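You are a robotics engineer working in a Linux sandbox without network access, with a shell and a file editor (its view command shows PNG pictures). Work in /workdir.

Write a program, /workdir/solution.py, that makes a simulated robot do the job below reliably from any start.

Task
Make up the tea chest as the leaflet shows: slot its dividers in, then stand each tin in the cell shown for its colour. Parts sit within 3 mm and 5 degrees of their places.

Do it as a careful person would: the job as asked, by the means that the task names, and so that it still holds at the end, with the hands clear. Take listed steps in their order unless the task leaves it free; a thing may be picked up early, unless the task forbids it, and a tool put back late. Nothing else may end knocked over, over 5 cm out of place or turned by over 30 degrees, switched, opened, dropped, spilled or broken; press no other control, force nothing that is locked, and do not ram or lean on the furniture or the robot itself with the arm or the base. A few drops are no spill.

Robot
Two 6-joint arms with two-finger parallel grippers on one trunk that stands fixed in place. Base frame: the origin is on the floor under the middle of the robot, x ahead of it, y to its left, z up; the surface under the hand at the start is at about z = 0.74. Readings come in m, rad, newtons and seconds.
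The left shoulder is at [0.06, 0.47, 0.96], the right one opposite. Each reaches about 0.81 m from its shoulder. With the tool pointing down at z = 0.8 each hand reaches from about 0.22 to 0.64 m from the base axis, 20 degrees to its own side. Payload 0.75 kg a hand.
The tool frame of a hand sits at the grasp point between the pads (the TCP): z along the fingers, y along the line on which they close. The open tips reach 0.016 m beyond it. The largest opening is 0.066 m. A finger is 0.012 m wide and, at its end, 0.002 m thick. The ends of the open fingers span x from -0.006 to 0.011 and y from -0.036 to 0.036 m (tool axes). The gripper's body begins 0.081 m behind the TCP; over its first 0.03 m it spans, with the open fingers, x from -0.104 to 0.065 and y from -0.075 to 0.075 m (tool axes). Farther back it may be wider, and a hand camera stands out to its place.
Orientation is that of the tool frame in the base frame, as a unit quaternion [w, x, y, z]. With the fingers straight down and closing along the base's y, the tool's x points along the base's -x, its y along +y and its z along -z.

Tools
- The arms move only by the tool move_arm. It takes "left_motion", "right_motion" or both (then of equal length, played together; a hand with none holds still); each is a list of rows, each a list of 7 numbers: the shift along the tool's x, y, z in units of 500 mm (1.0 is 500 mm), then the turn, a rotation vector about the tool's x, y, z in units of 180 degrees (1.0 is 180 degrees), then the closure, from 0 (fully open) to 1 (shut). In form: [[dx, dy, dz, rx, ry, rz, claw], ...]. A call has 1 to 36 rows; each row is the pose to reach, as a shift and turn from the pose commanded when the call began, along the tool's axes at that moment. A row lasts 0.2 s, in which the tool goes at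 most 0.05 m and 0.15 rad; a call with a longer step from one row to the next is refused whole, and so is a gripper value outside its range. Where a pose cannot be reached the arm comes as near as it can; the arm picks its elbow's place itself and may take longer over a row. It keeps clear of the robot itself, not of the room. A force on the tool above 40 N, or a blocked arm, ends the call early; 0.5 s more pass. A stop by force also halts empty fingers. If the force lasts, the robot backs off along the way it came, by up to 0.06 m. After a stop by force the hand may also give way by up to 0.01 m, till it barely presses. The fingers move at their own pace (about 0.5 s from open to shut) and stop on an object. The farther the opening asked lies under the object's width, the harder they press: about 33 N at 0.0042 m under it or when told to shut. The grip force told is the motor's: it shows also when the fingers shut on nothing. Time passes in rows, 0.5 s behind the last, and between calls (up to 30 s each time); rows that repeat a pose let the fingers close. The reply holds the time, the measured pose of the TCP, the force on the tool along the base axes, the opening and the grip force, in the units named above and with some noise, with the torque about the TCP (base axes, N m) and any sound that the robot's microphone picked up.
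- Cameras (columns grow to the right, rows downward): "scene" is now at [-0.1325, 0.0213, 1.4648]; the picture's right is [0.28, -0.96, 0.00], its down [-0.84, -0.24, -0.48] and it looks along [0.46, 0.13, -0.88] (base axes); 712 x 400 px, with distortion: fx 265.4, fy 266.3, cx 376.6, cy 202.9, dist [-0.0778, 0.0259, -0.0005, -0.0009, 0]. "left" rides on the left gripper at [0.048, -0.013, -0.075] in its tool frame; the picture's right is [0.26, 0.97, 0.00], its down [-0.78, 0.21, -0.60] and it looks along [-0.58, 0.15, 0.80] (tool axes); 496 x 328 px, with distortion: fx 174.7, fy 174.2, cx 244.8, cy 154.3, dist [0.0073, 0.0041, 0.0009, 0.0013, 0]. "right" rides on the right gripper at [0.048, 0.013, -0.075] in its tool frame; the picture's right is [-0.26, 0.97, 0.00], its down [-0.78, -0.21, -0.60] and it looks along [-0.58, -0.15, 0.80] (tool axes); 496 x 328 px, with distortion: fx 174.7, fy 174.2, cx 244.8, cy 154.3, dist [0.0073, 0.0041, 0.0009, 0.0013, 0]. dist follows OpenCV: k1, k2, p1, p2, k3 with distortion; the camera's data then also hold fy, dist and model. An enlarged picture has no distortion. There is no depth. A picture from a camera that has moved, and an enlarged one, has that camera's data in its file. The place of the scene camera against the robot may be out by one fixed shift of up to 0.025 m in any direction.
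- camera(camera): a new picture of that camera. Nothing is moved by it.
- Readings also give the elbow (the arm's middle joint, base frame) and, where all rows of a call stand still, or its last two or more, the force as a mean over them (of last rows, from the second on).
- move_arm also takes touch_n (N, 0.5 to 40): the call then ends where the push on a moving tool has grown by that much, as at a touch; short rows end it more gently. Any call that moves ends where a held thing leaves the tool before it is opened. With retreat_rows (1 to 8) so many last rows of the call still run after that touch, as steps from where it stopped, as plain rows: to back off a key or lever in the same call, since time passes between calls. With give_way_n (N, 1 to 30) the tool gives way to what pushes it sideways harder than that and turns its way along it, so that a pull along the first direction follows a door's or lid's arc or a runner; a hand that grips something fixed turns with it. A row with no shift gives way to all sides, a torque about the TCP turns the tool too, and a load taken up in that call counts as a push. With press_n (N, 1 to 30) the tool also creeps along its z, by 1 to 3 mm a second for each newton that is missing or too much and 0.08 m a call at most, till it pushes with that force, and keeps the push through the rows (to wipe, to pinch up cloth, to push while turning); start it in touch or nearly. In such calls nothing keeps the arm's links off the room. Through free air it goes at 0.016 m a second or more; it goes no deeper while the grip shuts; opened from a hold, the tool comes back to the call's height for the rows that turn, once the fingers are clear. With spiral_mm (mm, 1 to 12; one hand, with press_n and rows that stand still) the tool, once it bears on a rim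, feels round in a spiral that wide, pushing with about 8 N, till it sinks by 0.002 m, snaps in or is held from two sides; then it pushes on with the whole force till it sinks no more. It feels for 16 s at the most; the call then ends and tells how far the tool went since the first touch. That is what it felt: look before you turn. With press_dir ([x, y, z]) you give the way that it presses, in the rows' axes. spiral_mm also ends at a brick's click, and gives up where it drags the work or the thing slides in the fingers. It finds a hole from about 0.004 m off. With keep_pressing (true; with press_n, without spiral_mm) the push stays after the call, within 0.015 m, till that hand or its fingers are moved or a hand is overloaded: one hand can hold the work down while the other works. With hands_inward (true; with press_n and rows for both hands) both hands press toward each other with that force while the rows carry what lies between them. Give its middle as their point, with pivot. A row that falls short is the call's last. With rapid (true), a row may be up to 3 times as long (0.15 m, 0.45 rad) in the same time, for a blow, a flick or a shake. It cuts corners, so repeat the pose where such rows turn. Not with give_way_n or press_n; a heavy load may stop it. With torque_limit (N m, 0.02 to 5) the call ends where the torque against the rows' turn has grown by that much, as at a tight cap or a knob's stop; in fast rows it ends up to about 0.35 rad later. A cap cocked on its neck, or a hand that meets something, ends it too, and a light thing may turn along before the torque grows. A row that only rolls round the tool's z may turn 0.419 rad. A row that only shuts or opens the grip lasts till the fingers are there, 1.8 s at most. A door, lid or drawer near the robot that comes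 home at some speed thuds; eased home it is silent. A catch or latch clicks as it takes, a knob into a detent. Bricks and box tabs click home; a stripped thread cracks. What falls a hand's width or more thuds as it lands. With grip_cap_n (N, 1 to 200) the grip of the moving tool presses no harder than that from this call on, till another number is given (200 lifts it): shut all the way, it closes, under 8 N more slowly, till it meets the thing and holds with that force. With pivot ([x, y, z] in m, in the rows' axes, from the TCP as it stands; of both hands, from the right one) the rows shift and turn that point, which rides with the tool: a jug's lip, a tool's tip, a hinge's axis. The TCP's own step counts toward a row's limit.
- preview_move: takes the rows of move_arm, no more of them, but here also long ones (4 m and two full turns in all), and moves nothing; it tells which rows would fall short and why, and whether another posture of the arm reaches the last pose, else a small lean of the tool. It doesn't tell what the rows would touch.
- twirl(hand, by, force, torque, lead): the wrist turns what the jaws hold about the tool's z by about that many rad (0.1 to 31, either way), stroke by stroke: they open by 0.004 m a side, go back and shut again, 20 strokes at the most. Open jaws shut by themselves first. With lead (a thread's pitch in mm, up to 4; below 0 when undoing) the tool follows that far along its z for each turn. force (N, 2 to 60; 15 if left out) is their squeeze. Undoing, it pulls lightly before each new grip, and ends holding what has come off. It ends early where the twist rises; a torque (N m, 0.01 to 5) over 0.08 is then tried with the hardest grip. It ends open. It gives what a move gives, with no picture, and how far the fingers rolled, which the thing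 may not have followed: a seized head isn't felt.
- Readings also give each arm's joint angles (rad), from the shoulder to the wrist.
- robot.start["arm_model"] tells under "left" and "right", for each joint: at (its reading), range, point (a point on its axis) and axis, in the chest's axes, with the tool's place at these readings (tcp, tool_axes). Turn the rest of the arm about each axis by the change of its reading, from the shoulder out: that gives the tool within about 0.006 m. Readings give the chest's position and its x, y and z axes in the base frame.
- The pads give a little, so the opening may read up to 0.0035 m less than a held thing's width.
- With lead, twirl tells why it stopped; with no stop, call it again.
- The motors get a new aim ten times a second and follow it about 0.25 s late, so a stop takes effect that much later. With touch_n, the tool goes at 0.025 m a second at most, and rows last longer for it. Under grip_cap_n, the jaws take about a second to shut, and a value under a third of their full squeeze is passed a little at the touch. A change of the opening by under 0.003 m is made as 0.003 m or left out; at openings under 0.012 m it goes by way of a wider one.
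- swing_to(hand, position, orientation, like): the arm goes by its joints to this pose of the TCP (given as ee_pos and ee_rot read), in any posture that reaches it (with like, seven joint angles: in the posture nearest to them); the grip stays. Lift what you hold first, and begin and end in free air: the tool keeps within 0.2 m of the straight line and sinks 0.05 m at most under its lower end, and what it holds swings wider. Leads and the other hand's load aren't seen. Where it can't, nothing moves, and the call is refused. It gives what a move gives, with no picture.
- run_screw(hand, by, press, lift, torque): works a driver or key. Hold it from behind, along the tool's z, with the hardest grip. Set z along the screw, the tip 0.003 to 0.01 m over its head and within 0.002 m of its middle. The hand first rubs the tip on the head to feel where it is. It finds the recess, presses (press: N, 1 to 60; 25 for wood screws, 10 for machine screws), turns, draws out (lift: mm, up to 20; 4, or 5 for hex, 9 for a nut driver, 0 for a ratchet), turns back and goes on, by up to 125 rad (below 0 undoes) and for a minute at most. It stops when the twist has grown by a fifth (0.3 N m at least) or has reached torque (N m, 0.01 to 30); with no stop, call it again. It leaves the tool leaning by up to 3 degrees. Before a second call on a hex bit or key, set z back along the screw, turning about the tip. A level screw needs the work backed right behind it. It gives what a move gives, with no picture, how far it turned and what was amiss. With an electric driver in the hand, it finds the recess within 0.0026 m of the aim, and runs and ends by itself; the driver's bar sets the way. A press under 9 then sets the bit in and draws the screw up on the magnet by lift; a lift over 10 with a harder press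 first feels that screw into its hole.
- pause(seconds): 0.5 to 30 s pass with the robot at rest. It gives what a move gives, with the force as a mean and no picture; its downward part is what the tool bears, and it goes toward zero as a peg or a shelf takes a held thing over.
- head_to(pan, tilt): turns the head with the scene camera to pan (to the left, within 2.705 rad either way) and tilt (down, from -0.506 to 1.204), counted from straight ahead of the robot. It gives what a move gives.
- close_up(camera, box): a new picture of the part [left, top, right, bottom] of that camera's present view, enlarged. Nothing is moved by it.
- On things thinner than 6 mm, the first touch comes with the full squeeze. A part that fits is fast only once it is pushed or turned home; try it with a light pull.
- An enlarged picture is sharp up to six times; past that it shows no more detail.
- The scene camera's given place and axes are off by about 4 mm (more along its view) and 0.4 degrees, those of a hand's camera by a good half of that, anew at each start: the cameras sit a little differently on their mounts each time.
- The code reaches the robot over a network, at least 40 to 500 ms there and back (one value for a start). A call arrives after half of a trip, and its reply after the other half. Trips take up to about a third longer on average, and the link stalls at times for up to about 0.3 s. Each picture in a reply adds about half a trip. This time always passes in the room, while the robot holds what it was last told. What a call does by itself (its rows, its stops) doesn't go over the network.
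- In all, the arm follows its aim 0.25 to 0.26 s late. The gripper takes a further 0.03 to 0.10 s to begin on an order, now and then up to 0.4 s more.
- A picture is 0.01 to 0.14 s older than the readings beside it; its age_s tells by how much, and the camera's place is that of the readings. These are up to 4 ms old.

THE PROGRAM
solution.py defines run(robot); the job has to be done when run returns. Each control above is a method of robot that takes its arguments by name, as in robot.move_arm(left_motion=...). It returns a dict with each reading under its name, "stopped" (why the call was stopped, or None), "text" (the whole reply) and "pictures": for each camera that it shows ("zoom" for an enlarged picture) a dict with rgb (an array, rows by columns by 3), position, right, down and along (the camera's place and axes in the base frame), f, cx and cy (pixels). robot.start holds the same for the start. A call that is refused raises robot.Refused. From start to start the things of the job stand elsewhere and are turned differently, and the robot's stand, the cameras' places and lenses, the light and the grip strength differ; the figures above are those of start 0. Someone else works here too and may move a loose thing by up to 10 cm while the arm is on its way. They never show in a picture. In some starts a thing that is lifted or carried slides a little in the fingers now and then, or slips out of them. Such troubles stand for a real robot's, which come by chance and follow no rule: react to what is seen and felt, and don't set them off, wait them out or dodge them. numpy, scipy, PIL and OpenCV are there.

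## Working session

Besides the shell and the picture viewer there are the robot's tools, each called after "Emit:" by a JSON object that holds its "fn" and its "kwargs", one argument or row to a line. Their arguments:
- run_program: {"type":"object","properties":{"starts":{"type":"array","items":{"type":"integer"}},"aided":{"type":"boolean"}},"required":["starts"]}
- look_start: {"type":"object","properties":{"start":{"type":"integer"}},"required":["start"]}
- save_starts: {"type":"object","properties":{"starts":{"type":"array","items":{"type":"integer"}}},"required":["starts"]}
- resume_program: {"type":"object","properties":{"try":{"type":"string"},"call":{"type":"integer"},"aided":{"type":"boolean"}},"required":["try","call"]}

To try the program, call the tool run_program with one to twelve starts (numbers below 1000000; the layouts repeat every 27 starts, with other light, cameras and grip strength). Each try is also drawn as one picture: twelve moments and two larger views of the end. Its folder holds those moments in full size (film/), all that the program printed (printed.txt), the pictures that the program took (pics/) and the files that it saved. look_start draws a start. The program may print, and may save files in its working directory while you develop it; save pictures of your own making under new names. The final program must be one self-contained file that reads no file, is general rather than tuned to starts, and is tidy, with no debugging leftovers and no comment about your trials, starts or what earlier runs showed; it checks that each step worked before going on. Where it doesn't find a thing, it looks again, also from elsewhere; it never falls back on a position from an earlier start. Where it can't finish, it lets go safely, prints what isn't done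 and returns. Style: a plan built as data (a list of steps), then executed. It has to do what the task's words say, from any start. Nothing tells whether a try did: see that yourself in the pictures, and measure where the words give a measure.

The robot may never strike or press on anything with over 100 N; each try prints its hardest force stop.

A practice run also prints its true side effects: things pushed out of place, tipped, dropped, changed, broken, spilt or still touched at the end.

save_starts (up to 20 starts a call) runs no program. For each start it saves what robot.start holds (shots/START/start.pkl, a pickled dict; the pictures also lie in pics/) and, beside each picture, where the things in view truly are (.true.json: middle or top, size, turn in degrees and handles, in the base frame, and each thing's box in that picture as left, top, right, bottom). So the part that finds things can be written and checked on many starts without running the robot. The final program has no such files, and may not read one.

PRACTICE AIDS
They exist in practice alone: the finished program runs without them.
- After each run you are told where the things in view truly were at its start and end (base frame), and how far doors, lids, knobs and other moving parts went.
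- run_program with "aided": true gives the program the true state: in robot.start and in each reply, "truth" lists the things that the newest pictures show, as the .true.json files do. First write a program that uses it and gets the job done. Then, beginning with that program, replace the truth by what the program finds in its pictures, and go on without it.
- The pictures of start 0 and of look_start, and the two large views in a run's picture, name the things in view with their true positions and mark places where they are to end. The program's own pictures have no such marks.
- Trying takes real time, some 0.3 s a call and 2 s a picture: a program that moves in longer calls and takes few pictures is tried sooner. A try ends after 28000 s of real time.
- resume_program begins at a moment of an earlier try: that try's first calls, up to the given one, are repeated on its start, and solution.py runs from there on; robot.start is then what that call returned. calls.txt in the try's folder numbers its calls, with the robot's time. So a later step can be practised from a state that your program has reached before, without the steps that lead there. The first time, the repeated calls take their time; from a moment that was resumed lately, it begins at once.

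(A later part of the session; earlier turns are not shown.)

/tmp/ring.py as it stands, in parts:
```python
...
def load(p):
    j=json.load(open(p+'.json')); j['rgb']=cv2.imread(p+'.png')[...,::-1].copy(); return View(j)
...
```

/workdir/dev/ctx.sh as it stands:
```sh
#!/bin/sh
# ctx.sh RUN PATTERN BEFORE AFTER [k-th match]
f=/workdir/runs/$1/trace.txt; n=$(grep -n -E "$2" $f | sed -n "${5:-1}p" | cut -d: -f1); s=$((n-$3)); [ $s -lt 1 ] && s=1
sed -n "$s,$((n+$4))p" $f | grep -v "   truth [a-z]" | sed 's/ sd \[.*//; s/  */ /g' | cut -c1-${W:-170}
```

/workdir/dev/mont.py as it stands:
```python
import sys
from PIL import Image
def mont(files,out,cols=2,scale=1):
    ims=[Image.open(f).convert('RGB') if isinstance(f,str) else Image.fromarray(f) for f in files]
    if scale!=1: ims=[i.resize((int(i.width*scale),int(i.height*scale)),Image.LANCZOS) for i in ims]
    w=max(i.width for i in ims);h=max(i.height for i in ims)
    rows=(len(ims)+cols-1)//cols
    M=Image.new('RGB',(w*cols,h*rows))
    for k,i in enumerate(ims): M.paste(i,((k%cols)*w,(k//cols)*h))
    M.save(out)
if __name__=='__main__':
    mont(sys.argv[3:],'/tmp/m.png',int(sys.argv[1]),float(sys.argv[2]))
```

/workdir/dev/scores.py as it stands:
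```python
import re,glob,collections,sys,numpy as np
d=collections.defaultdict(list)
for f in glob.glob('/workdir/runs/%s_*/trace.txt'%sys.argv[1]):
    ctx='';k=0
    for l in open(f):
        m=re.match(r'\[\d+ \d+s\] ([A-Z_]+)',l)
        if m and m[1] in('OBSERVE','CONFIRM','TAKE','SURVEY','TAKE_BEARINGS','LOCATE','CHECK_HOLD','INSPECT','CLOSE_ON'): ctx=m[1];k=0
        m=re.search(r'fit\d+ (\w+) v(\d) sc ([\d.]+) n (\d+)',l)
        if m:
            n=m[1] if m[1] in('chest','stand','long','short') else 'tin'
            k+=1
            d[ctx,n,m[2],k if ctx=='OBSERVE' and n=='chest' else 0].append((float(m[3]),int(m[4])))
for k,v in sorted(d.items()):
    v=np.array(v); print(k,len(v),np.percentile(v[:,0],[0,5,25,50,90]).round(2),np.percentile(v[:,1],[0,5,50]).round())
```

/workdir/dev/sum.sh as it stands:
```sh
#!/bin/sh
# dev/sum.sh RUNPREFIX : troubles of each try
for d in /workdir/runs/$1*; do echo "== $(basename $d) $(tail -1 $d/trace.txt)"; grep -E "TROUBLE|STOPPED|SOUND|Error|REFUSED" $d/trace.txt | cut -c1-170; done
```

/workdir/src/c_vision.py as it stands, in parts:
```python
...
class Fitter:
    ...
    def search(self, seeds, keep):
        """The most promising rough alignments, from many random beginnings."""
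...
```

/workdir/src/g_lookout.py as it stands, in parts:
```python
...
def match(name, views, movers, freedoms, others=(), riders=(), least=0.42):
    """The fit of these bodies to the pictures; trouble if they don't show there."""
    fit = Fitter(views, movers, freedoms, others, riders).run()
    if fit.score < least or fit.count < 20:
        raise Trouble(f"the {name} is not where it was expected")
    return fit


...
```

Emit:
{"fn": "run_program", "kwargs": {
  "starts": [0,6,8,12],
  "aided": true
}}

```text
start 0: the program ran to its end; ended at 1199 s after 625 calls; force stops 0; side effects: none; picture: runs/026_start0/film.png
truly, at the start (base frame, m): bamboo tea chest middle [0.495, -0.028, 0.763], turned -151.0 degrees; long divider middle [0.41, 0.225, 0.766], turned -80.0 degrees; short divider middle [0.304, 0.207, 0.766], turned -80.0 degrees; short divider middle [0.339, 0.213, 0.766], turned -80.0 degrees; short divider middle [0.375, 0.219, 0.766], turned -80.0 degrees; green tea tin middle [0.436, -0.351, 0.773], turned -174.0 degrees; yellow tea tin middle [0.519, -0.306, 0.773], turned -1.0 degrees; red tea tin middle [0.312, -0.043, 0.773], turned 151.0 degrees; cream tea tin middle [0.603, -0.284, 0.773], turned -53.0 degrees; blue tea tin middle [0.278, -0.222, 0.773], turned -49.0 degrees; black tea tin middle [0.371, -0.192, 0.773], turned 81.0 degrees; orange tea tin middle [0.379, -0.269, 0.773], turned -56.0 degrees; purple tea tin middle [0.276, -0.309, 0.773], turned -129.0 degrees; divider stand middle [0.357, 0.216, 0.749], turned -80.0 degrees
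truly, at the end (base frame, m): bamboo tea chest middle [0.445, 0.033, 0.763], turned -161.0 degrees; long divider middle [0.446, 0.033, 0.767], turned 19.0 degrees; short divider middle [0.395, 0.016, 0.767], turned -71.0 degrees; short divider middle [0.445, 0.032, 0.767], turned -71.0 degrees; short divider middle [0.496, 0.05, 0.767], turned -71.0 degrees; green tea tin middle [0.528, 0.033, 0.78], turned -111.0 degrees; yellow tea tin middle [0.48, 0.018, 0.78], turned 35.0 degrees; red tea tin middle [0.43, -0.003, 0.78], turned -176.0 degrees; cream tea tin middle [0.38, -0.016, 0.78], turned -5.0 degrees; blue tea tin middle [0.512, 0.083, 0.78], turned 49.0 degrees; black tea tin middle [0.46, 0.066, 0.78], turned 156.0 degrees; orange tea tin middle [0.411, 0.047, 0.78], turned -52.0 degrees; purple tea tin middle [0.361, 0.034, 0.78], turned -125.0 degrees

start 6: the program ran to its end; ended at 826 s after 470 calls; force stops 0; side effects: none; picture: runs/026_start6/film.png
truly, at the start (base frame, m): bamboo tea chest middle [0.484, 0.04, 0.763], turned 69.0 degrees; long divider middle [0.384, 0.304, 0.766], turned -67.0 degrees; short divider middle [0.284, 0.262, 0.766], turned -67.0 degrees; short divider middle [0.317, 0.276, 0.766], turned -67.0 degrees; short divider middle [0.35, 0.29, 0.766], turned -67.0 degrees; green tea tin middle [0.316, 0.105, 0.773], turned -107.0 degrees; yellow tea tin middle [0.344, -0.147, 0.773], turned -171.0 degrees; red tea tin middle [0.426, -0.219, 0.773], turned 174.0 degrees; cream tea tin middle [0.434, -0.298, 0.773], turned -157.0 degrees; blue tea tin middle [0.574, -0.214, 0.773], turned -101.0 degrees; black tea tin middle [0.329, -0.04, 0.773], turned -154.0 degrees; orange tea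 tin middle [0.46, -0.472, 0.773], turned 72.0 degrees; purple tea tin middle [0.54, -0.3, 0.773], turned -163.0 degrees; divider stand middle [0.334, 0.283, 0.749], turned -67.0 degrees
truly, at the end (base frame, m): bamboo tea chest middle [0.503, 0.029, 0.763], turned 71.0 degrees; long divider middle [0.503, 0.029, 0.77], turned -109.0 degrees; short divider middle [0.392, 0.479, 0.76], turned 0.0 degrees; short divider middle [0.503, 0.029, 0.77], turned -19.0 degrees; short divider middle [0.485, -0.021, 0.768], turned -19.0 degrees; green tea tin middle [0.316, 0.105, 0.773], turned -107.0 degrees; yellow tea tin middle [0.344, -0.147, 0.773], turned -171.0 degrees; red tea tin middle [0.426, -0.219, 0.773], turned 174.0 degrees; cream tea tin middle [0.434, -0.298, 0.773], turned -157.0 degrees; blue tea tin middle [0.574, -0.214, 0.773], turned -101.0 degrees; black tea tin middle [0.329, -0.04, 0.773], turned -154.0 degrees; orange tea tin middle [0.46, -0.472, 0.773], turned 72.0 degrees; purple tea tin middle [0.54, -0.3, 0.773], turned -163.0 degrees; divider stand middle [0.335, 0.284, 0.749], turned -68.0 degrees
Could not slot in the third short divider: the left arm is too short for the move.
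Could not slot in the third short divider: the third short divider is not in view.
Could not slot in the third short divider: the third short divider is not in view.
Not done: slot in the third short divider; stand the black tin in its cell; stand the orange tin in its cell; stand the purple tin in its cell; stand the yellow tin in its cell; stand the blue tin in its cell; stand the red tin in its cell; stand the green tin in its cell; stand the cream tin in its cell.

start 8: the program ran to its end; ended at 1076 s after 618 calls; force stops 0; side effects: none; picture: runs/026_start8/film.png
truly, at the start (base frame, m): bamboo tea chest middle [0.335, 0.028, 0.763], turned 50.0 degrees; long divider middle [0.48, 0.28, 0.766], turned -101.0 degrees; short divider middle [0.374, 0.3, 0.766], turned -101.0 degrees; short divider middle [0.409, 0.293, 0.766], turned -101.0 degrees; short divider middle [0.444, 0.287, 0.766], turned -101.0 degrees; green tea tin middle [0.536, -0.109, 0.773], turned 111.0 degrees; yellow tea tin middle [0.225, -0.329, 0.773], turned -145.0 degrees; red tea tin middle [0.563, -0.274, 0.773], turned 175.0 degrees; cream tea tin middle [0.355, -0.282, 0.773], turned -61.0 degrees; blue tea tin middle [0.55, 0.092, 0.773], turned 116.0 degrees; black tea tin middle [0.523, -0.436, 0.773], turned -145.0 degrees; orange tea tin middle [0.309, -0.166, 0.773], turned 127.0 degrees; purple tea tin middle [0.453, -0.356, 0.773], turned -15.0 degrees; divider stand middle [0.427, 0.29, 0.749], turned -101.0 degrees; leaflet middle [0.736, 0.015, 0.873], turned -89.0 degrees
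truly, at the end (base frame, m): bamboo tea chest middle [0.329, 0.033, 0.763], turned 49.0 degrees; long divider middle [0.329, 0.033, 0.767], turned -131.0 degrees; short divider middle [0.363, 0.073, 0.767], turned -41.0 degrees; short divider middle [0.328, 0.033, 0.767], turned -41.0 degrees; short divider middle [0.293, -0.006, 0.767], turned -41.0 degrees; green tea tin middle [0.255, -0.008, 0.78], turned 159.0 degrees; yellow tea tin middle [0.292, 0.03, 0.78], turned 128.0 degrees; red tea tin middle [0.326, 0.069, 0.78], turned -106.0 degrees; cream tea tin middle [0.36, 0.112, 0.78], turned -87.0 degrees; blue tea tin middle [0.296, -0.045, 0.78], turned 74.0 degrees; black tea tin middle [0.332, -0.005, 0.78], turned -81.0 degrees; orange tea tin middle [0.364, 0.035, 0.78], turned 130.0 degrees; purple tea tin middle [0.399, 0.075, 0.78], turned 4.0 degrees; divider stand middle [0.422, 0.291, 0.749], turned -101.0 degrees

start 12: the program ran to its end; ended at 1300 s after 625 calls; force stops 0; side effects: none; picture: runs/026_start12/film.png
truly, at the start (base frame, m): bamboo tea chest middle [0.469, 0.108, 0.763], turned 63.0 degrees; long divider middle [0.518, 0.365, 0.766], turned -92.0 degrees; short divider middle [0.41, 0.368, 0.766], turned -92.0 degrees; short divider middle [0.446, 0.367, 0.766], turned -92.0 degrees; short divider middle [0.482, 0.366, 0.766], turned -92.0 degrees; green tea tin middle [0.362, -0.114, 0.773], turned 86.0 degrees; yellow tea tin middle [0.451, -0.103, 0.773], turned 1.0 degrees; red tea tin middle [0.316, 0.028, 0.773], turned 177.0 degrees; cream tea tin middle [0.232, -0.079, 0.773], turned 132.0 degrees; blue tea tin middle [0.305, -0.212, 0.773], turned 127.0 degrees; black tea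 tin middle [0.247, 0.195, 0.773], turned -87.0 degrees; orange tea tin middle [0.526, -0.133, 0.773], turned 0.0 degrees; purple tea tin middle [0.406, -0.264, 0.773], turned 94.0 degrees; divider stand middle [0.464, 0.366, 0.749], turned -92.0 degrees
truly, at the end (base frame, m): bamboo tea chest middle [0.466, 0.11, 0.763], turned 62.0 degrees; long divider middle [0.465, 0.11, 0.767], turned -118.0 degrees; short divider middle [0.49, 0.157, 0.767], turned -28.0 degrees; short divider middle [0.465, 0.11, 0.767], turned -28.0 degrees; short divider middle [0.44, 0.064, 0.767], turned -28.0 degrees; green tea tin middle [0.405, 0.055, 0.78], turned 73.0 degrees; yellow tea tin middle [0.428, 0.099, 0.78], turned 18.0 degrees; red tea tin middle [0.454, 0.148, 0.78], turned 133.0 degrees; cream tea tin middle [0.478, 0.192, 0.78], turned -166.0 degrees; blue tea tin middle [0.452, 0.027, 0.78], turned 99.0 degrees; black tea tin middle [0.475, 0.074, 0.78], turned -131.0 degrees; orange tea tin middle [0.5, 0.12, 0.78], turned 28.0 degrees; purple tea tin middle [0.523, 0.168, 0.78], turned 142.0 degrees; black roller middle [0.26, -0.76, 0.752], turned -90.0 degrees; rusty roller middle [0.36, -0.77, 0.752], turned -90.0 degrees; divider stand middle [0.46, 0.366, 0.749], turned -91.0 degrees
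```

```bash
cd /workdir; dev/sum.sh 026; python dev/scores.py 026
```

```text
== 026_start0 [625 1197s] END real 908
== 026_start12 [625 1296s] END real 968
[309 651s] TROUBLE the black tin is not in view
== 026_start6 [470 784s] END real 800
[241 445s] TROUBLE the third short divider does not show in the fingers
[274 509s] TROUBLE the third short divider does not show in the fingers
[307 571s] TROUBLE the third short divider does not show in the fingers
[340 634s] TROUBLE the third short divider does not show in the fingers
[404 744s] TROUBLE the left arm is too short for the move
[425 784s] TROUBLE the third short divider is not in view
[430 784s] TROUBLE the third short divider is not in view
[435 784s] TROUBLE the third short divider is not in view
[440 784s] TROUBLE the third short divider is not in view
[445 784s] TROUBLE the third short divider is not in view
[450 784s] TROUBLE the third short divider is not in view
[455 784s] TROUBLE the third short divider is not in view
[460 784s] TROUBLE the third short divider is not in view
[465 784s] TROUBLE the third short divider is not in view
[470 784s] TROUBLE the third short divider is not in view
== 026_start8 [618 1073s] END real 869
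[465 806s] TROUBLE the chest is not where it was expected
[575 1002s] TROUBLE the chest is not where it was expected
[592 1030s] TROUBLE the chest is not where it was expected
('', 'chest', '1', 0) 57 [0.63 0.68 0.78 0.81 0.88] [217. 231. 315.]
('CHECK_HOLD', 'long', '2', 0) 4 [0.73 0.73 0.74 0.78 0.85] [185. 190. 232.]
('CHECK_HOLD', 'short', '2', 0) 13 [0.59 0.61 0.7  0.73 0.81] [ 64.  86. 128.]
('CHECK_HOLD', 'tin', '2', 0) 78 [0.17 0.28 0.48 0.51 0.72] [148. 160. 184.]
('CONFIRM', 'chest', '1', 0) 51 [0.64 0.67 0.73 0.77 0.87] [ 82. 143. 393.]
('CONFIRM', 'long', '1', 0) 7 [0.49 0.5  0.55 0.73 0.77] [ 86.  86. 104.]
('CONFIRM', 'short', '1', 0) 20 [0.53 0.57 0.61 0.66 0.78] [50. 52. 80.]
('CONFIRM', 'tin', '1', 0) 48 [0.5  0.56 0.67 0.76 0.88] [ 88.  94. 118.]
('LOCATE', 'long', '1', 0) 4 [0.85 0.86 0.88 0.91 0.94] [215. 215. 220.]
('LOCATE', 'short', '1', 0) 32 [0.02 0.02 0.03 0.11 0.94] [75. 76. 95.]
('LOCATE', 'stand', '1', 0) 26 [0.68 0.68 0.68 0.86 0.9 ] [445. 445. 516.]
('LOCATE', 'tin', '1', 0) 32 [0.12 0.63 0.72 0.78 0.82] [121. 147. 198.]
('OBSERVE', 'chest', '1', 1) 179 [0.5  0.71 0.74 0.77 0.82] [174. 349. 739.]
('OBSERVE', 'chest', '1', 2) 179 [0.43 0.61 0.69 0.75 0.81] [ 71. 140. 388.]
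('OBSERVE', 'chest', '1', 3) 125 [0.65 0.7  0.74 0.76 0.84] [224. 252. 624.]
('OBSERVE', 'long', '3', 0) 28 [0.39 0.61 0.66 0.76 0.82] [264. 313. 409.]
('OBSERVE', 'short', '2', 0) 1 [0.52 0.52 0.52 0.52 0.52] [74. 74. 74.]
('OBSERVE', 'short', '3', 0) 99 [0.18 0.46 0.57 0.67 0.78] [ 18.  65. 130.]
('OBSERVE', 'tin', '2', 0) 51 [0.53 0.56 0.61 0.66 0.75] [ 94. 106. 181.]
('SURVEY', 'chest', '1', 0) 134 [0.7  0.7  0.8  0.84 0.9 ] [148. 196. 456.]
('TAKE', 'long', '1', 0) 8 [0.66 0.67 0.71 0.72 0.85] [66. 66. 96.]
('TAKE', 'short', '1', 0) 24 [0.59 0.63 0.74 0.78 0.86] [38. 39. 72.]
('TAKE', 'stand', '1', 0) 16 [0.75 0.76 0.77 0.81 0.86] [236. 268. 370.]
('TAKE', 'tin', '1', 0) 62 [0.45 0.5  0.57 0.65 0.73] [114. 116. 144.]
```

```bash
cd /workdir && for s in 0 6 8 12; do echo == $s; grep -E "PUT_IN|ENDS|TROUBLE|fitted" runs/026_start$s/trace.txt | awk '/PUT_IN/{if(n)print name,n; name=$4" "$5; n=0} /ENDS/{n++} END{}' | tr '\n' ';'; echo; done; grep -E "PUT_IN|ENDS|TROUBLE|hold:|TAKE " runs/026_start6/trace.txt | cut -c1-150 | tail -75
```

```text
== 0
long divider 7;first short 6;second short 6;third short 5;
== 6
long divider 7;first short 5;second short 5;third short 5;third short 4;third short 4;third short 4;third short 11;
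== 8
long divider 7;first short 8;second short 6;third short 5;
== 12
long divider 7;first short 6;second short 6;third short 7;
[248 465s] PUT_IN third short divider
[253 479s] hold: pad in part [-20.66   0.08  28.68] lat -0.08 roll,yaw [ 0.11 -0.01] lean -20.59
[253 479s] ENDS near gap 1.4 lat -1.4 depth -48.8 | far gap -0.3 lat -2.1 depth -44.3
[257 483s] hold: pad in part [-20.62   0.06  28.67] lat -0.06 roll,yaw [ 0.08 -0.  ] lean -20.56
[257 483s] ENDS near gap 2.0 lat -0.6 depth -15.5 | far gap -0.8 lat -0.6 depth -23.0
[262 490s] hold: pad in part [-20.62   0.07  28.77] lat -0.07 roll,yaw [ 0.08 -0.01] lean -20.59
[262 490s] ENDS near gap 3.1 lat 1.1 depth 4.1 | far gap -1.8 lat 1.7 depth -4.2
[266 496s] hold: pad in part [-20.47   0.07  29.37] lat -0.07 roll,yaw [ 0.03 -0.01] lean -21.41
[266 496s] ENDS near gap 0.4 lat -0.0 depth 11.4 | far gap 0.9 lat -0.8 depth 4.6
[274 509s] TROUBLE the third short divider does not show in the fingers
[281 528s] PUT_IN third short divider
[286 543s] hold: pad in part [-20.83  -0.    29.  ] lat 0.0 roll,yaw [0.1 0. ] lean -20.5
[286 543s] ENDS near gap 1.3 lat -1.9 depth -46.0 | far gap -0.3 lat -2.4 depth -47.4
[290 546s] hold: pad in part [-20.66   0.04  29.01] lat -0.04 roll,yaw [0.09 0.01] lean -20.72
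[290 546s] ENDS near gap 1.6 lat 0.7 depth -13.0 | far gap -0.3 lat 0.6 depth -20.6
[295 553s] hold: pad in part [-20.4    0.07  29.21] lat -0.07 roll,yaw [0.06 0.01] lean -21.03
[295 553s] ENDS near gap 3.2 lat -0.4 depth 3.7 | far gap -1.9 lat -0.1 depth -4.2
[299 560s] hold: pad in part [-20.47   0.05  29.79] lat -0.05 roll,yaw [ 0.05 -0.01] lean -21.79
[299 560s] ENDS near gap 0.5 lat 0.2 depth 12.1 | far gap 0.8 lat -0.3 depth 4.5
[307 571s] TROUBLE the third short divider does not show in the fingers
[314 591s] PUT_IN third short divider
[319 605s] hold: pad in part [-20.77   0.03  29.05] lat -0.03 roll,yaw [0.11 0.01] lean -20.6
[319 605s] ENDS near gap 1.3 lat -3.0 depth -51.9 | far gap -0.3 lat -3.5 depth -54.2
[323 609s] hold: pad in part [-20.63   0.03  29.02] lat -0.03 roll,yaw [0.08 0.02] lean -20.79
[323 609s] ENDS near gap 3.5 lat -0.2 depth -15.3 | far gap -2.2 lat -0.4 depth -22.6
[328 616s] hold: pad in part [-20.62   0.05  29.02] lat -0.05 roll,yaw [ 0.09 -0.01] lean -20.58
[328 616s] ENDS near gap 3.0 lat -0.8 depth 2.1 | far gap -1.6 lat -0.9 depth -6.4
[332 622s] hold: pad in part [-20.46   0.1   29.72] lat -0.1 roll,yaw [-0.04 -0.01] lean -22.02
[332 622s] ENDS near gap 0.2 lat -0.1 depth 11.8 | far gap 1.0 lat -1.0 depth 5.9
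[340 634s] TROUBLE the third short divider does not show in the fingers
[347 654s] PUT_IN third short divider
[352 669s] hold: pad in part [-20.53   0.08  29.04] lat -0.08 roll,yaw [0.1  0.01] lean -21.52
[352 669s] ENDS near gap 7.9 lat -2.5 depth -49.7 | far gap -6.9 lat -3.0 depth -50.7
[356 673s] hold: pad in part [-20.64   0.03  28.91] lat -0.03 roll,yaw [0.09 0.01] lean -21.12
[356 673s] ENDS near gap 5.0 lat -1.7 depth -15.8 | far gap -3.7 lat -1.8 depth -24.4
[361 680s] hold: pad in part [-20.79   0.03  28.9 ] lat -0.03 roll,yaw [ 0.15 -0.03] lean -20.78
[361 680s] ENDS near gap 4.6 lat -2.3 depth 3.0 | far gap -3.2 lat -2.4 depth -6.2
[367 689s] hold: pad in part [-20.64   0.03  28.97] lat -0.03 roll,yaw [ 0.09 -0.01] lean -21.22
[367 689s] ENDS near gap -0.2 lat 0.6 depth 1.5 | far gap 1.4 lat -0.1 depth -5.6
[373 697s] hold: pad in part [-20.51   0.06  29.06] lat -0.06 roll,yaw [0.07 0.  ] lean -21.57
[373 697s] ENDS near gap 0.2 lat 0.7 depth 3.0 | far gap 1.1 lat 0.1 depth -4.5
[377 703s] hold: pad in part [-20.47   0.05  29.36] lat -0.05 roll,yaw [ 0.09 -0.  ] lean -21.92
[377 703s] ENDS near gap 0.4 lat -0.1 depth 11.1 | far gap 0.9 lat -0.1 depth 3.3
[382 711s] hold: pad in part [-20.69   0.05  29.26] lat -0.05 roll,yaw [-0.05 -0.01] lean -20.69
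[382 711s] ENDS near gap 0.2 lat -0.2 depth 14.5 | far gap 1.0 lat 0.3 depth 7.9
[387 718s] hold: pad in part [-20.99   0.17  29.05] lat -0.17 roll,yaw [-0.2   0.06] lean -18.02
[387 718s] ENDS near gap 2.6 lat -1.1 depth 11.7 | far gap -1.6 lat -0.3 depth 8.6
[392 724s] hold: pad in part [-21.14   0.17  28.61] lat -0.17 roll,yaw [-0.17  0.07] lean -13.81
[392 724s] ENDS near gap 6.8 lat -0.6 depth 15.8 | far gap -5.5 lat -0.6 depth 7.2
[397 732s] hold: pad in part [-21.57   0.04  28.86] lat -0.04 roll,yaw [-0.11  0.1 ] lean -6.49
[397 732s] ENDS near gap 10.8 lat -1.0 depth 19.0 | far gap -8.8 lat -0.8 depth 4.6
[404 744s] hold: pad in part [-21.15   0.01  28.62] lat -0.01 roll,yaw [-0.06  0.07] lean 11.85
[404 744s] ENDS near gap 16.2 lat -0.7 depth 33.1 | far gap -9.6 lat -1.0 depth -1.0
[404 744s] TROUBLE the left arm is too short for the move
[414 769s] hold: pad in part [-20.8    0.09  27.06] lat -0.09 roll,yaw [-0.03  0.  ] lean 9.57
[420 784s] PUT_IN third short divider
[425 784s] TROUBLE the third short divider is not in view
[425 784s] PUT_IN third short divider
[430 784s] TROUBLE the third short divider is not in view
[430 784s] PUT_IN third short divider
[435 784s] TROUBLE the third short divider is not in view
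[435 784s] PUT_IN third short divider
[440 784s] TROUBLE the third short divider is not in view
[440 784s] PUT_IN third short divider
[445 784s] TROUBLE the third short divider is not in view
[445 784s] PUT_IN third short divider
[450 784s] TROUBLE the third short divider is not in view
[450 784s] PUT_IN third short divider
[455 784s] TROUBLE the third short divider is not in view
[455 784s] PUT_IN third short divider
[460 784s] TROUBLE the third short divider is not in view
[460 784s] PUT_IN third short divider
[465 784s] TROUBLE the third short divider is not in view
[465 784s] PUT_IN third short divider
[470 784s] TROUBLE the third short divider is not in view
```

```bash
cd /workdir && W=150 dev/ctx.sh 026_start6 "does not show" 24 1 1; ls runs/026_start6/fit_* | wc -l
```

```text
[228 427s] hold: pad in part [-20.68 0.14 28.28] lat -0.14 roll,yaw [-0.18 0.03] lean -18.17
[228 427s] TRUE [0.51, 0.082, 0.801] -20.0 5 mine [508.8 84.74 802.03] rel [-0.28 -0.41 -0.13]
[228 427s] ENDS near gap 1.6 lat -0.1 depth 10.2 | far gap -0.2 lat -1.4 depth 1.3
[229 432s] l n6 cont err [-1.81 1.04 -0.31] [ 0.25 -0.17 -0.05] dq [ 2.9 -4.9 11. -10.1 -3.8 8.8] z 78.5 op 2.8
[230 434s] l n4 cont err [-1.44 0.41 -0.21] [0.01 0.36 0.4 ] dq [ 0.8 -1.1 1.1 4. 5.7 4.8] z 78.6 op 2.8
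[230 434s] OBSERVE left
[232 434s] fit137 chest v1 sc 0.73 n 965 d [ 1.2 2.56 -0.9 ] [-0.05 0.1 1.04]
[233 434s] fit138 chest v1 sc 0.78 n 335 d [0.54 0.26 0.84] [0.11 0.28 0.08]
[233 434s] fit139 chest v1 sc 0.76 n 633 d [0.32 1.48 0.73] [-0.21 -0.31 0.31]
[233 434s] fit140 short v3 sc 0.55 n 75 d [-0.18 -0.11 -0.35] [-0.09 -0.02 -0.05]
[233 434s] hold: pad in part [-20.5 0.05 28.63] lat -0.05 roll,yaw [ 0.1 -0.02] lean -18.16
[233 434s] TRUE [0.507, 0.085, 0.799] -18.0 5 mine [505.41 88.34 799.01] rel [ 0.1 -0.25 -1.43]
[233 434s] ENDS near gap 0.8 lat -0.2 depth 12.8 | far gap 0.5 lat 0.5 depth 5.4
[234 439s] l n9 cont err [-0.13 0.65 0.1 ] [-0.09 -0.05 -0.17] dq [-1.3 -3.2 6.1 1.4 -5.4 -4.1] z 80.2 op 2.8
[234 439s] PRESS_HOME left 
[235 441s] l n4 cont err [-0.59 1.08 -1.89] [-0.04 0.05 0.29] dq [-0.6 -0. 7. -1.4 -6. 6.5] z 68.7 op 2.8
[236 442s] l n3 cont err [ 0.11 0.08 -2.7 ] [-0.01 0.05 0.05] dq [-0.4 5.2 -0. -0.3 -4.5 1.6] z 57.8 op 2.8
[237 444s] l n2 cont err [-0.3 0.29 0.57] [-0.01 0.18 0.17] dq [-0.5 -1.1 -0.7 3.1 4.2 0.2] z 52.6 op 2.8
[238 445s] l n2 cont err [ 0.31 -0.01 1.01] [-0.02 0.05 0.16] dq [-0.4 -0.8 -2.5 1.2 3.9 1.1] z 49.2 op 2.8
[238 445s] OBSERVE left
[240 445s] fit141 chest v1 sc 0.73 n 857 d [ 1.01 0.76 -0.51] [-0.02 0.06 0.29]
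[241 445s] fit142 chest v1 sc 0.81 n 309 d [0.74 0.02 0.6 ] [0.15 0.27 0.14]
[241 445s] fit143 chest v1 sc 0.71 n 595 d [0.52 1.02 0.73] [-0.21 -0.29 0.36]
[241 445s] fit144 short v3 sc 0.50 n 19 d [-0.08 -0.05 -0.01] [-0.05 0.16 -0.02]
[241 445s] TROUBLE the third short divider does not show in the fingers
[241 445s] RECOVER
732
```

```bash
cd /workdir && python dev/mont.py 2 0.6 runs/026_start6/fit_144_0.jpg runs/026_start6/fit_144_1.jpg runs/026_start6/fit_144_2.jpg runs/026_start6/film.png
```

```text
(no output)
```

View /tmp/m.png

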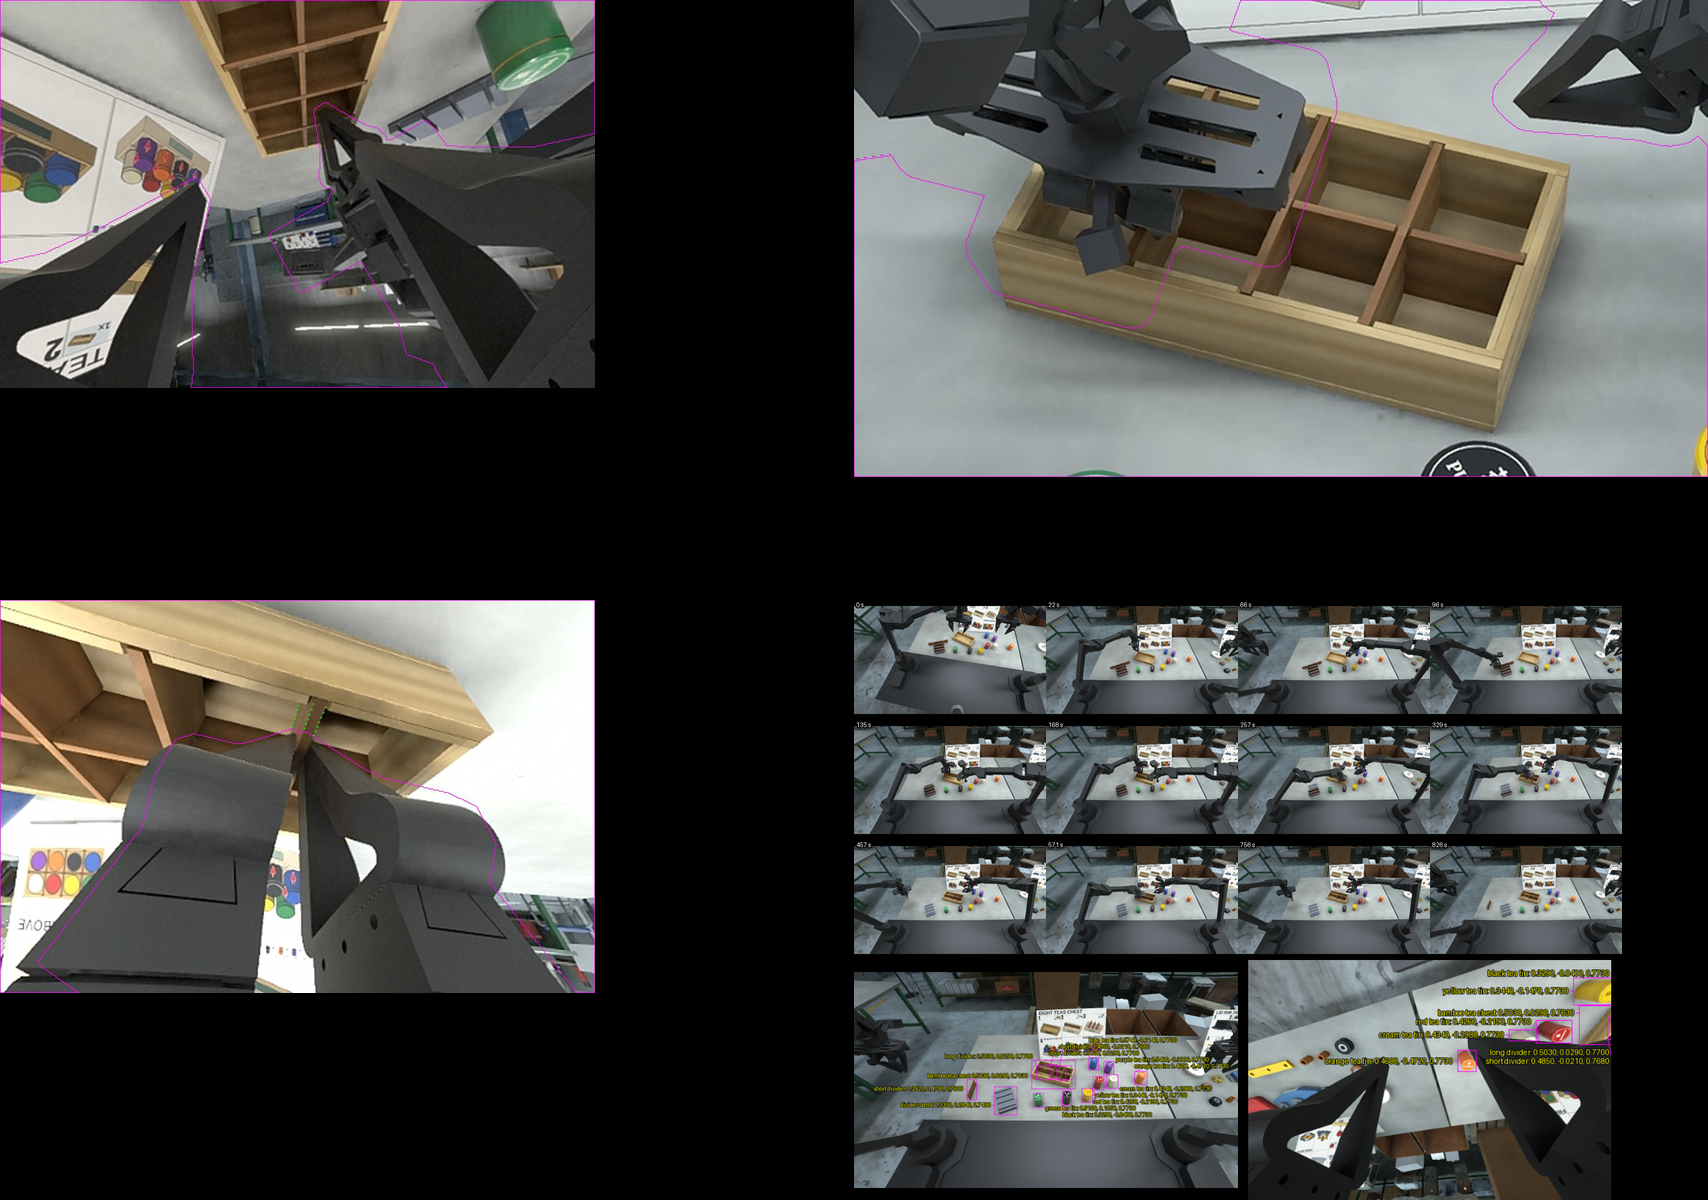

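```bash
cd /workdir && awk '/^\[37[3-9]|^\[38|^\[39[0-7]/' runs/026_start6/trace.txt | grep -v "scan\|hold:" | sed 's/  */ /g; s/ dq \[[^]]*\]//' | cut -c1-130; python - <<'EOF'
import pickle
log,_=pickle.load(open('/workdir/runs/026_start6/log2.pkl','rb'))
last=None
for i,(n,k,r) in enumerate(log):
    for t in r.get('truth') or []:
        if 'long' in t['name'] and i>230:
            s=(t['centre'][2],t['tilt'])
            if s!=last: print(i+1,s,end='; '); last=s
EOF
```

```text
[38 89s] l n28 free err [-0.1 -0.2 0.67] [0.07 0.26 0.03] z 113.1 op 66.0
[373 697s] fit230 chest v1 sc 0.78 n 327 d [0.48 0.4 0.68] [0.12 0.25 0.1 ]
[373 697s] fit231 chest v1 sc 0.76 n 665 d [0.31 1.33 0.81] [-0.15 -0.27 0.26]
[373 697s] fit232 short v3 sc 0.53 n 101 d [-0.31 -0.1 -0.22] [-0.06 0.35 -0.02]
[373 697s] TRUE [0.509, 0.086, 0.808] -18.0 4 mine [507.83 88.82 808.62] rel [ 0.52 -0.62 -0.61]
[373 697s] ENDS near gap 0.2 lat 0.7 depth 3.0 | far gap 1.1 lat 0.1 depth -4.5
[374 703s] l n12 cont err [ 1.31 -0.32 1.3 ] [-0.31 -0.19 -0.05] z 80.9 op 2.8
[374 703s] OBSERVE left
[376 703s] fit233 chest v1 sc 0.73 n 961 d [ 0.02 0.03 -0.74] [-0.04 0.09 -0. ]
[377 703s] fit234 chest v1 sc 0.78 n 326 d [0.53 0.29 0.71] [0.08 0.25 0.07]
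[377 703s] fit235 chest v1 sc 0.77 n 647 d [0.34 1.42 0.71] [-0.19 -0.3 0.25]
[377 703s] fit236 short v3 sc 0.59 n 72 d [-0.22 -0.11 -0.42] [-0.09 0.35 -0.04]
[377 703s] TRUE [0.509, 0.086, 0.8] -18.0 5 mine [507.63 88.67 800.79] rel [ 0.14 -0.78 -0.59]
[377 703s] ENDS near gap 0.4 lat -0.1 depth 11.1 | far gap 0.9 lat -0.1 depth 3.3
[378 709s] l n10 cont err [ 0.82 -0.8 3.27] [-0.39 -0.33 -0.17] z 85.8 op 2.8
[378 709s] PRESS_HOME left 
[379 711s] l n4 cont err [ 2.71 -1.61 5.41] [-0.42 -0.57 -0.18] z 80.1 op 2.8
[379 711s] OBSERVE left
[381 711s] fit237 chest v1 sc 0.50 n 954 d [-0.85 -4.3 0.47] [-0.05 0.13 -0.74]
[382 711s] fit238 chest v1 sc 0.76 n 299 d [-0.57 -4.37 2.38] [ 1.35 0.27 -0.39]
[382 711s] fit239 chest v1 sc 0.74 n 629 d [-0.57 -3. 2.53] [ 1.55 -0.3 -0.19]
[382 711s] fit240 short v2 sc 0.52 n 74 d [ 0.84 -0.02 0.55] [ 0.05 -1.22 0. ]
[382 711s] TRUE [0.515, 0.082, 0.8] -19.0 7 mine [513.78 85.45 798.1 ] rel [ 0.59 0.49 -4.54]
[382 711s] ENDS near gap 0.2 lat -0.2 depth 14.5 | far gap 1.0 lat 0.3 depth 7.9
[383 716s] l n8 cont err [ 0.79 -0.61 1.99] [-0.27 -0.23 -0.09] z 82.4 op 2.8
[383 716s] PRESS_HOME left 
[384 718s] l n4 cont err [ 2.4 -1.62 4.92] [-0.67 -0.52 -0.03] z 77.8 op 2.8
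[384 718s] OBSERVE left
[386 718s] fit241 chest v1 sc 0.73 n 970 d [-1.67 -8.98 -0.81] [-0.03 0.07 -0.81]
[387 718s] fit242 chest v1 sc 0.80 n 288 d [0.55 0.73 0.54] [0.34 0.21 0.15]
[387 718s] fit243 chest v1 sc 0.72 n 665 d [0.33 1.1 0.97] [-0.14 -0.18 0.31]
[387 718s] fit244 short v3 sc 0.55 n 83 d [ 1.63 -0.04 1.22] [ 0.16 -2.68 0.12]
[387 718s] TRUE [0.521, 0.079, 0.799] -18.0 9 mine [519.98 81.93 797.15] rel [-0.15 0.47 -2.48]
[387 718s] ENDS near gap 2.6 lat -1.1 depth 11.7 | far gap -1.6 lat -0.3 depth 8.6
[388 722s] l n4 cont err [ 1.49 -0.21 1.13] [-0.17 -0.21 0.1 ] z 79.8 op 2.8
[388 722s] PRESS_HOME left 
[389 724s] l n4 cont err [ 2.3 -1.42 7.06] [-0.69 -0.59 0.04] z 77.3 op 2.8
[389 724s] OBSERVE left
[391 724s] fit245 chest v1 sc 0.74 n 979 d [-0.2 -0.37 -0.9 ] [-0.04 0.06 -0.02]
[392 724s] fit246 chest v1 sc 0.80 n 289 d [0.72 1.01 0.6 ] [0.28 0.23 0.15]
[392 724s] fit247 chest v1 sc 0.74 n 653 d [0.26 1.26 0.88] [-0.19 -0.2 0.31]
[392 724s] fit248 short v3 sc 0.45 n 92 d [ 2.19 -0.05 2.07] [ 0.14 -4.21 0.12]
[392 724s] TRUE [0.524, 0.078, 0.797] -19.0 12 mine [523.17 80.69 795.46] rel [ 0.36 -0.34 -1.84]
[392 724s] ENDS near gap 6.8 lat -0.6 depth 15.8 | far gap -5.5 lat -0.6 depth 7.2
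[393 730s] l n11 cont err [ 2.43 -1.24 2.84] [-0.31 -0.31 -0.02] z 79.4 op 2.8
[393 730s] PRESS_HOME left 
[394 732s] l n4 cont err [ 1.99 -0.42 5. ] [-0.56 -0.39 0.06] z 74.7 op 2.8
[394 732s] OBSERVE left
[396 732s] fit249 chest v1 sc 0.73 n 1091 d [-0.05 -0.06 -0.86] [-0.05 0.07 0.01]
[397 732s] fit250 chest v1 sc 0.81 n 289 d [0.76 0.88 0.56] [0.31 0.22 0.12]
[397 732s] fit251 chest v1 sc 0.74 n 661 d [0.41 1.36 0.88] [-0.19 -0.2 0.28]
[397 732s] fit252 short v3 sc 0.48 n 117 d [3.94 0.05 2.74] [ 0.09 -7.32 0.12]
[397 732s] TRUE [0.525, 0.078, 0.797] -19.0 12 mine [525.03 80.11 795.77] rel [-0.27 -1.97 -2.28]
[397 732s] ENDS near gap 10.8 lat -1.0 depth 19.0 | far gap -8.8 lat -0.8 depth 4.6
232 (0.767, 0); 378 (0.768, 2); 379 (0.769, 2); 383 (0.77, 4); 384 (0.767, 0); 405 (0.77, 2); 
```

```bash
cd /workdir && W=200 dev/ctx.sh 026_start12 "TROUBLE" 18 3 1 | grep -v " n[0-9]* free\| n[0-9]* cont"; W=150 dev/ctx.sh 026_start8 "TROUBLE" 8 0 1;  W=150 dev/ctx.sh 026_start8 "TROUBLE" 4 0 2; W=150 dev/ctx.sh 026_start8 "TROUBLE" 4 0 3
```

```text
[304 643s] SURVEY
[306 651s] scan bamboo 0.42 [465. 114.] 60
[306 651s] fit179 chest v1 sc 0.85 n 286 d [ 1.89 -1.14 -0.12] [-0. 0.01 1.5 ]
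[307 651s] fit180 chest v1 sc 0.81 n 1376 d [-1.24 0.33 0.16] [ 0.02 -0.03 0.13]
[308 651s] scan ink 0.74 [642. 132.] -95
[308 651s] scan green 0.76 [ 360. -111.] 0
[308 651s] scan yellow 0.78 [ 450. -102.] 0
[308 651s] scan red 0.76 [315. 36.] 0
[308 651s] scan cream 0.65 [234. -75.] 0
[308 651s] scan black 0.45 [219. 186.] 0
[308 651s] scan orange 0.64 [ 525. -132.] 0
[308 651s] scan purple 0.79 [ 405. -258.] 0
[308 651s] scan slate 0.58 [465. 372.] -92
[308 651s] errs {'chest': (4,), 'green': (4,), 'yellow': (1,), 'red': (8,), 'cream': (4,), 'black': (29,), 'orange': (1,), 'purple': (6,)}
[308 651s] mine chest [466.05 114.13 740. ] 61.6 {'leaflet': [642, 132, 740], 'green tin': [360, -111, 740], 'yellow tin': [450, -102, 740], 'red tin': [315, 36, 740], 'cream tin': [234, -75, 740], 'b
[308 651s] LOCATE black tin
[309 651s] fit181 black v1 sc 0.12 n 121 d [-4.41 -0.84 -0.07] [ 0. -0.01 0. ]
[309 651s] TROUBLE the black tin is not in view
[309 651s] RECOVER
[309 651s] PUT_IN black tin
[309 651s] SURVEY
[459 800s] PRESS_HOME left 
[460 802s] l n4 cont err [-0.23 1.49 -2.37] [ 0.2 -0.05 -0.21] dq [-0.5 1. 6.2 -0.6 -3.8 -4.7] z 89.6 op 44.6
[461 804s] l n3 cont err [ 0.87 0.45 -1.46] [ 0.36 -0.17 -0.21] dq [-0.4 4.5 -4.5 -6.6 4.4 -0.2] z 79.8 op 44.6
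[462 805s] l n3 cont err [ 0.09 -0.18 -1.61] [0.24 0.16 0.02] dq [-0.2 5.7 -5.9 -0.4 5.1 1.3] z 71.5 op 44.6
[463 806s] l n1 cont err [ 0.17 -0.02 1.62] [0.16 0.08 0.02] dq [-0.2 -1.2 -4.7 -2.1 8.9 3. ] z 70.3 op 44.6
[463 806s] OBSERVE left
[465 806s] fit244 chest v1 sc 0.82 n 688 d [ 0.05 -0.11 -0.57] [-0.05 -0.02 -0.03]
[465 806s] fit245 chest v1 sc 0.45 n 115 d [ 0.19 0.34 -0.03] [-0.05 -0.1 -0.02]
[465 806s] TROUBLE the chest is not where it was expected
[573 1002s] l n2 cont err [0.12 0.89 1.54] [-0.05 -0.26 -0.02] dq [-0.6 -6.2 4.9 -2.7 -2.6 0.3] z 69.3 op 44.6
[573 1002s] OBSERVE left
[575 1002s] fit310 chest v1 sc 0.80 n 628 d [ 0.08 -0.26 -0.44] [-0.08 0.05 -0.02]
[575 1002s] fit311 chest v1 sc 0.44 n 172 d [-0.67 0.84 1. ] [-0.15 0.02 0.17]
[575 1002s] TROUBLE the chest is not where it was expected
[590 1030s] l n2 cont err [ 0.64 -0.17 1.73] [-0.03 0.07 0.04] dq [-1.3 -2.3 -3.5 -1.6 6.3 2.5] z 69.1 op 44.8
[590 1030s] OBSERVE left
[592 1030s] fit317 chest v1 sc 0.80 n 634 d [ 0.05 -0.24 -0.37] [-0.08 0.04 -0.02]
[592 1030s] fit318 chest v1 sc 0.43 n 174 d [1.36 0.66 0.9 ] [-0.1 -0.03 0.13]
[592 1030s] TROUBLE the chest is not where it was expected
```

```bash
cd /workdir && cat > dev/rel.py <<'EOF'
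import re,glob,sys,numpy as np
np.set_printoptions(precision=2,suppress=True)
R={'tin':[],'div':[]}; pecks=[]; H=[]
for f in sorted(glob.glob('/workdir/runs/%s_*/trace.txt'%sys.argv[1])):
    name='';first=False;ctx=''
    for l in open(f):
        m=re.match(r'\[\d+ \d+s\] ([A-Z_]+) ?(.*)',l)
        if m:
            if m[1]=='PUT_IN': name=m[2].strip()
            if m[1] in('LOWER','SLOT'): first=True; n=0
            if m[1]=='OBSERVE': n+=1
            if m[1]=='LET_GO' and ctx=='OBSERVE' and 'tin' in name: pecks.append(n)
            if m[1]=='TAKE': plan=re.search(r'lean (\d+) grip \[(.*)\]',l)
            if m[1]!='ENDS': ctx=m[1]
        m=re.search(r'hold: pad in part \[(.*?)\].*lean (\S+)',l)
        if m and ctx=='CHECK_HOLD':
            H.append(['tin' in name,*(np.array(m[1].split(),float)-np.array(plan[2].split(),float)),-float(m[2])-float(plan[1])])
        m=re.search(r'rel \[(.*)\]',l)
        if m and first: R['tin' if 'tin' in name else 'div'].append(np.array(m[1].split(),float)); first=False
for k,v in R.items():
    v=np.array(v); print(k,len(v),'mean',v.mean(0),'rms',np.sqrt((v**2).mean(0)),'max',np.abs(v).max(0))
print('observes per tin',np.bincount(pecks))
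H=np.array(H)
for t in (0,1):
    h=H[H[:,0]==t,1:]; print('hold-plan',t,len(h),h.mean(0),h.std(0),np.abs(h).max(0))
EOF
python dev/rel.py 026; python dev/mont.py 2 0.6 runs/026_start12/fit_181_0.jpg runs/026_start12/fit_179_0.jpg runs/026_start8/fit_245_0.jpg runs/026_start8/fit_311_0.jpg
```

```text
tin 27 mean [ 0.11 -0.49  0.72] rms [0.62 0.69 1.  ] max [1.28 1.56 2.24]
div 20 mean [ 0.27 -0.33  0.04] rms [0.5  0.52 0.31] max [1.11 1.13 0.6 ]
observes per tin [ 0  0 24]
hold-plan 0 17 [ 0.15  0.12 -1.21 -1.11] [0.86 0.23 1.42 4.7 ] [ 1.53  0.72  5.02 19.57]
hold-plan 1 38 [-0.32  0.07 -0.93 -0.31] [1.02 0.12 0.98 0.41] [2.4  0.35 3.4  1.81]
```

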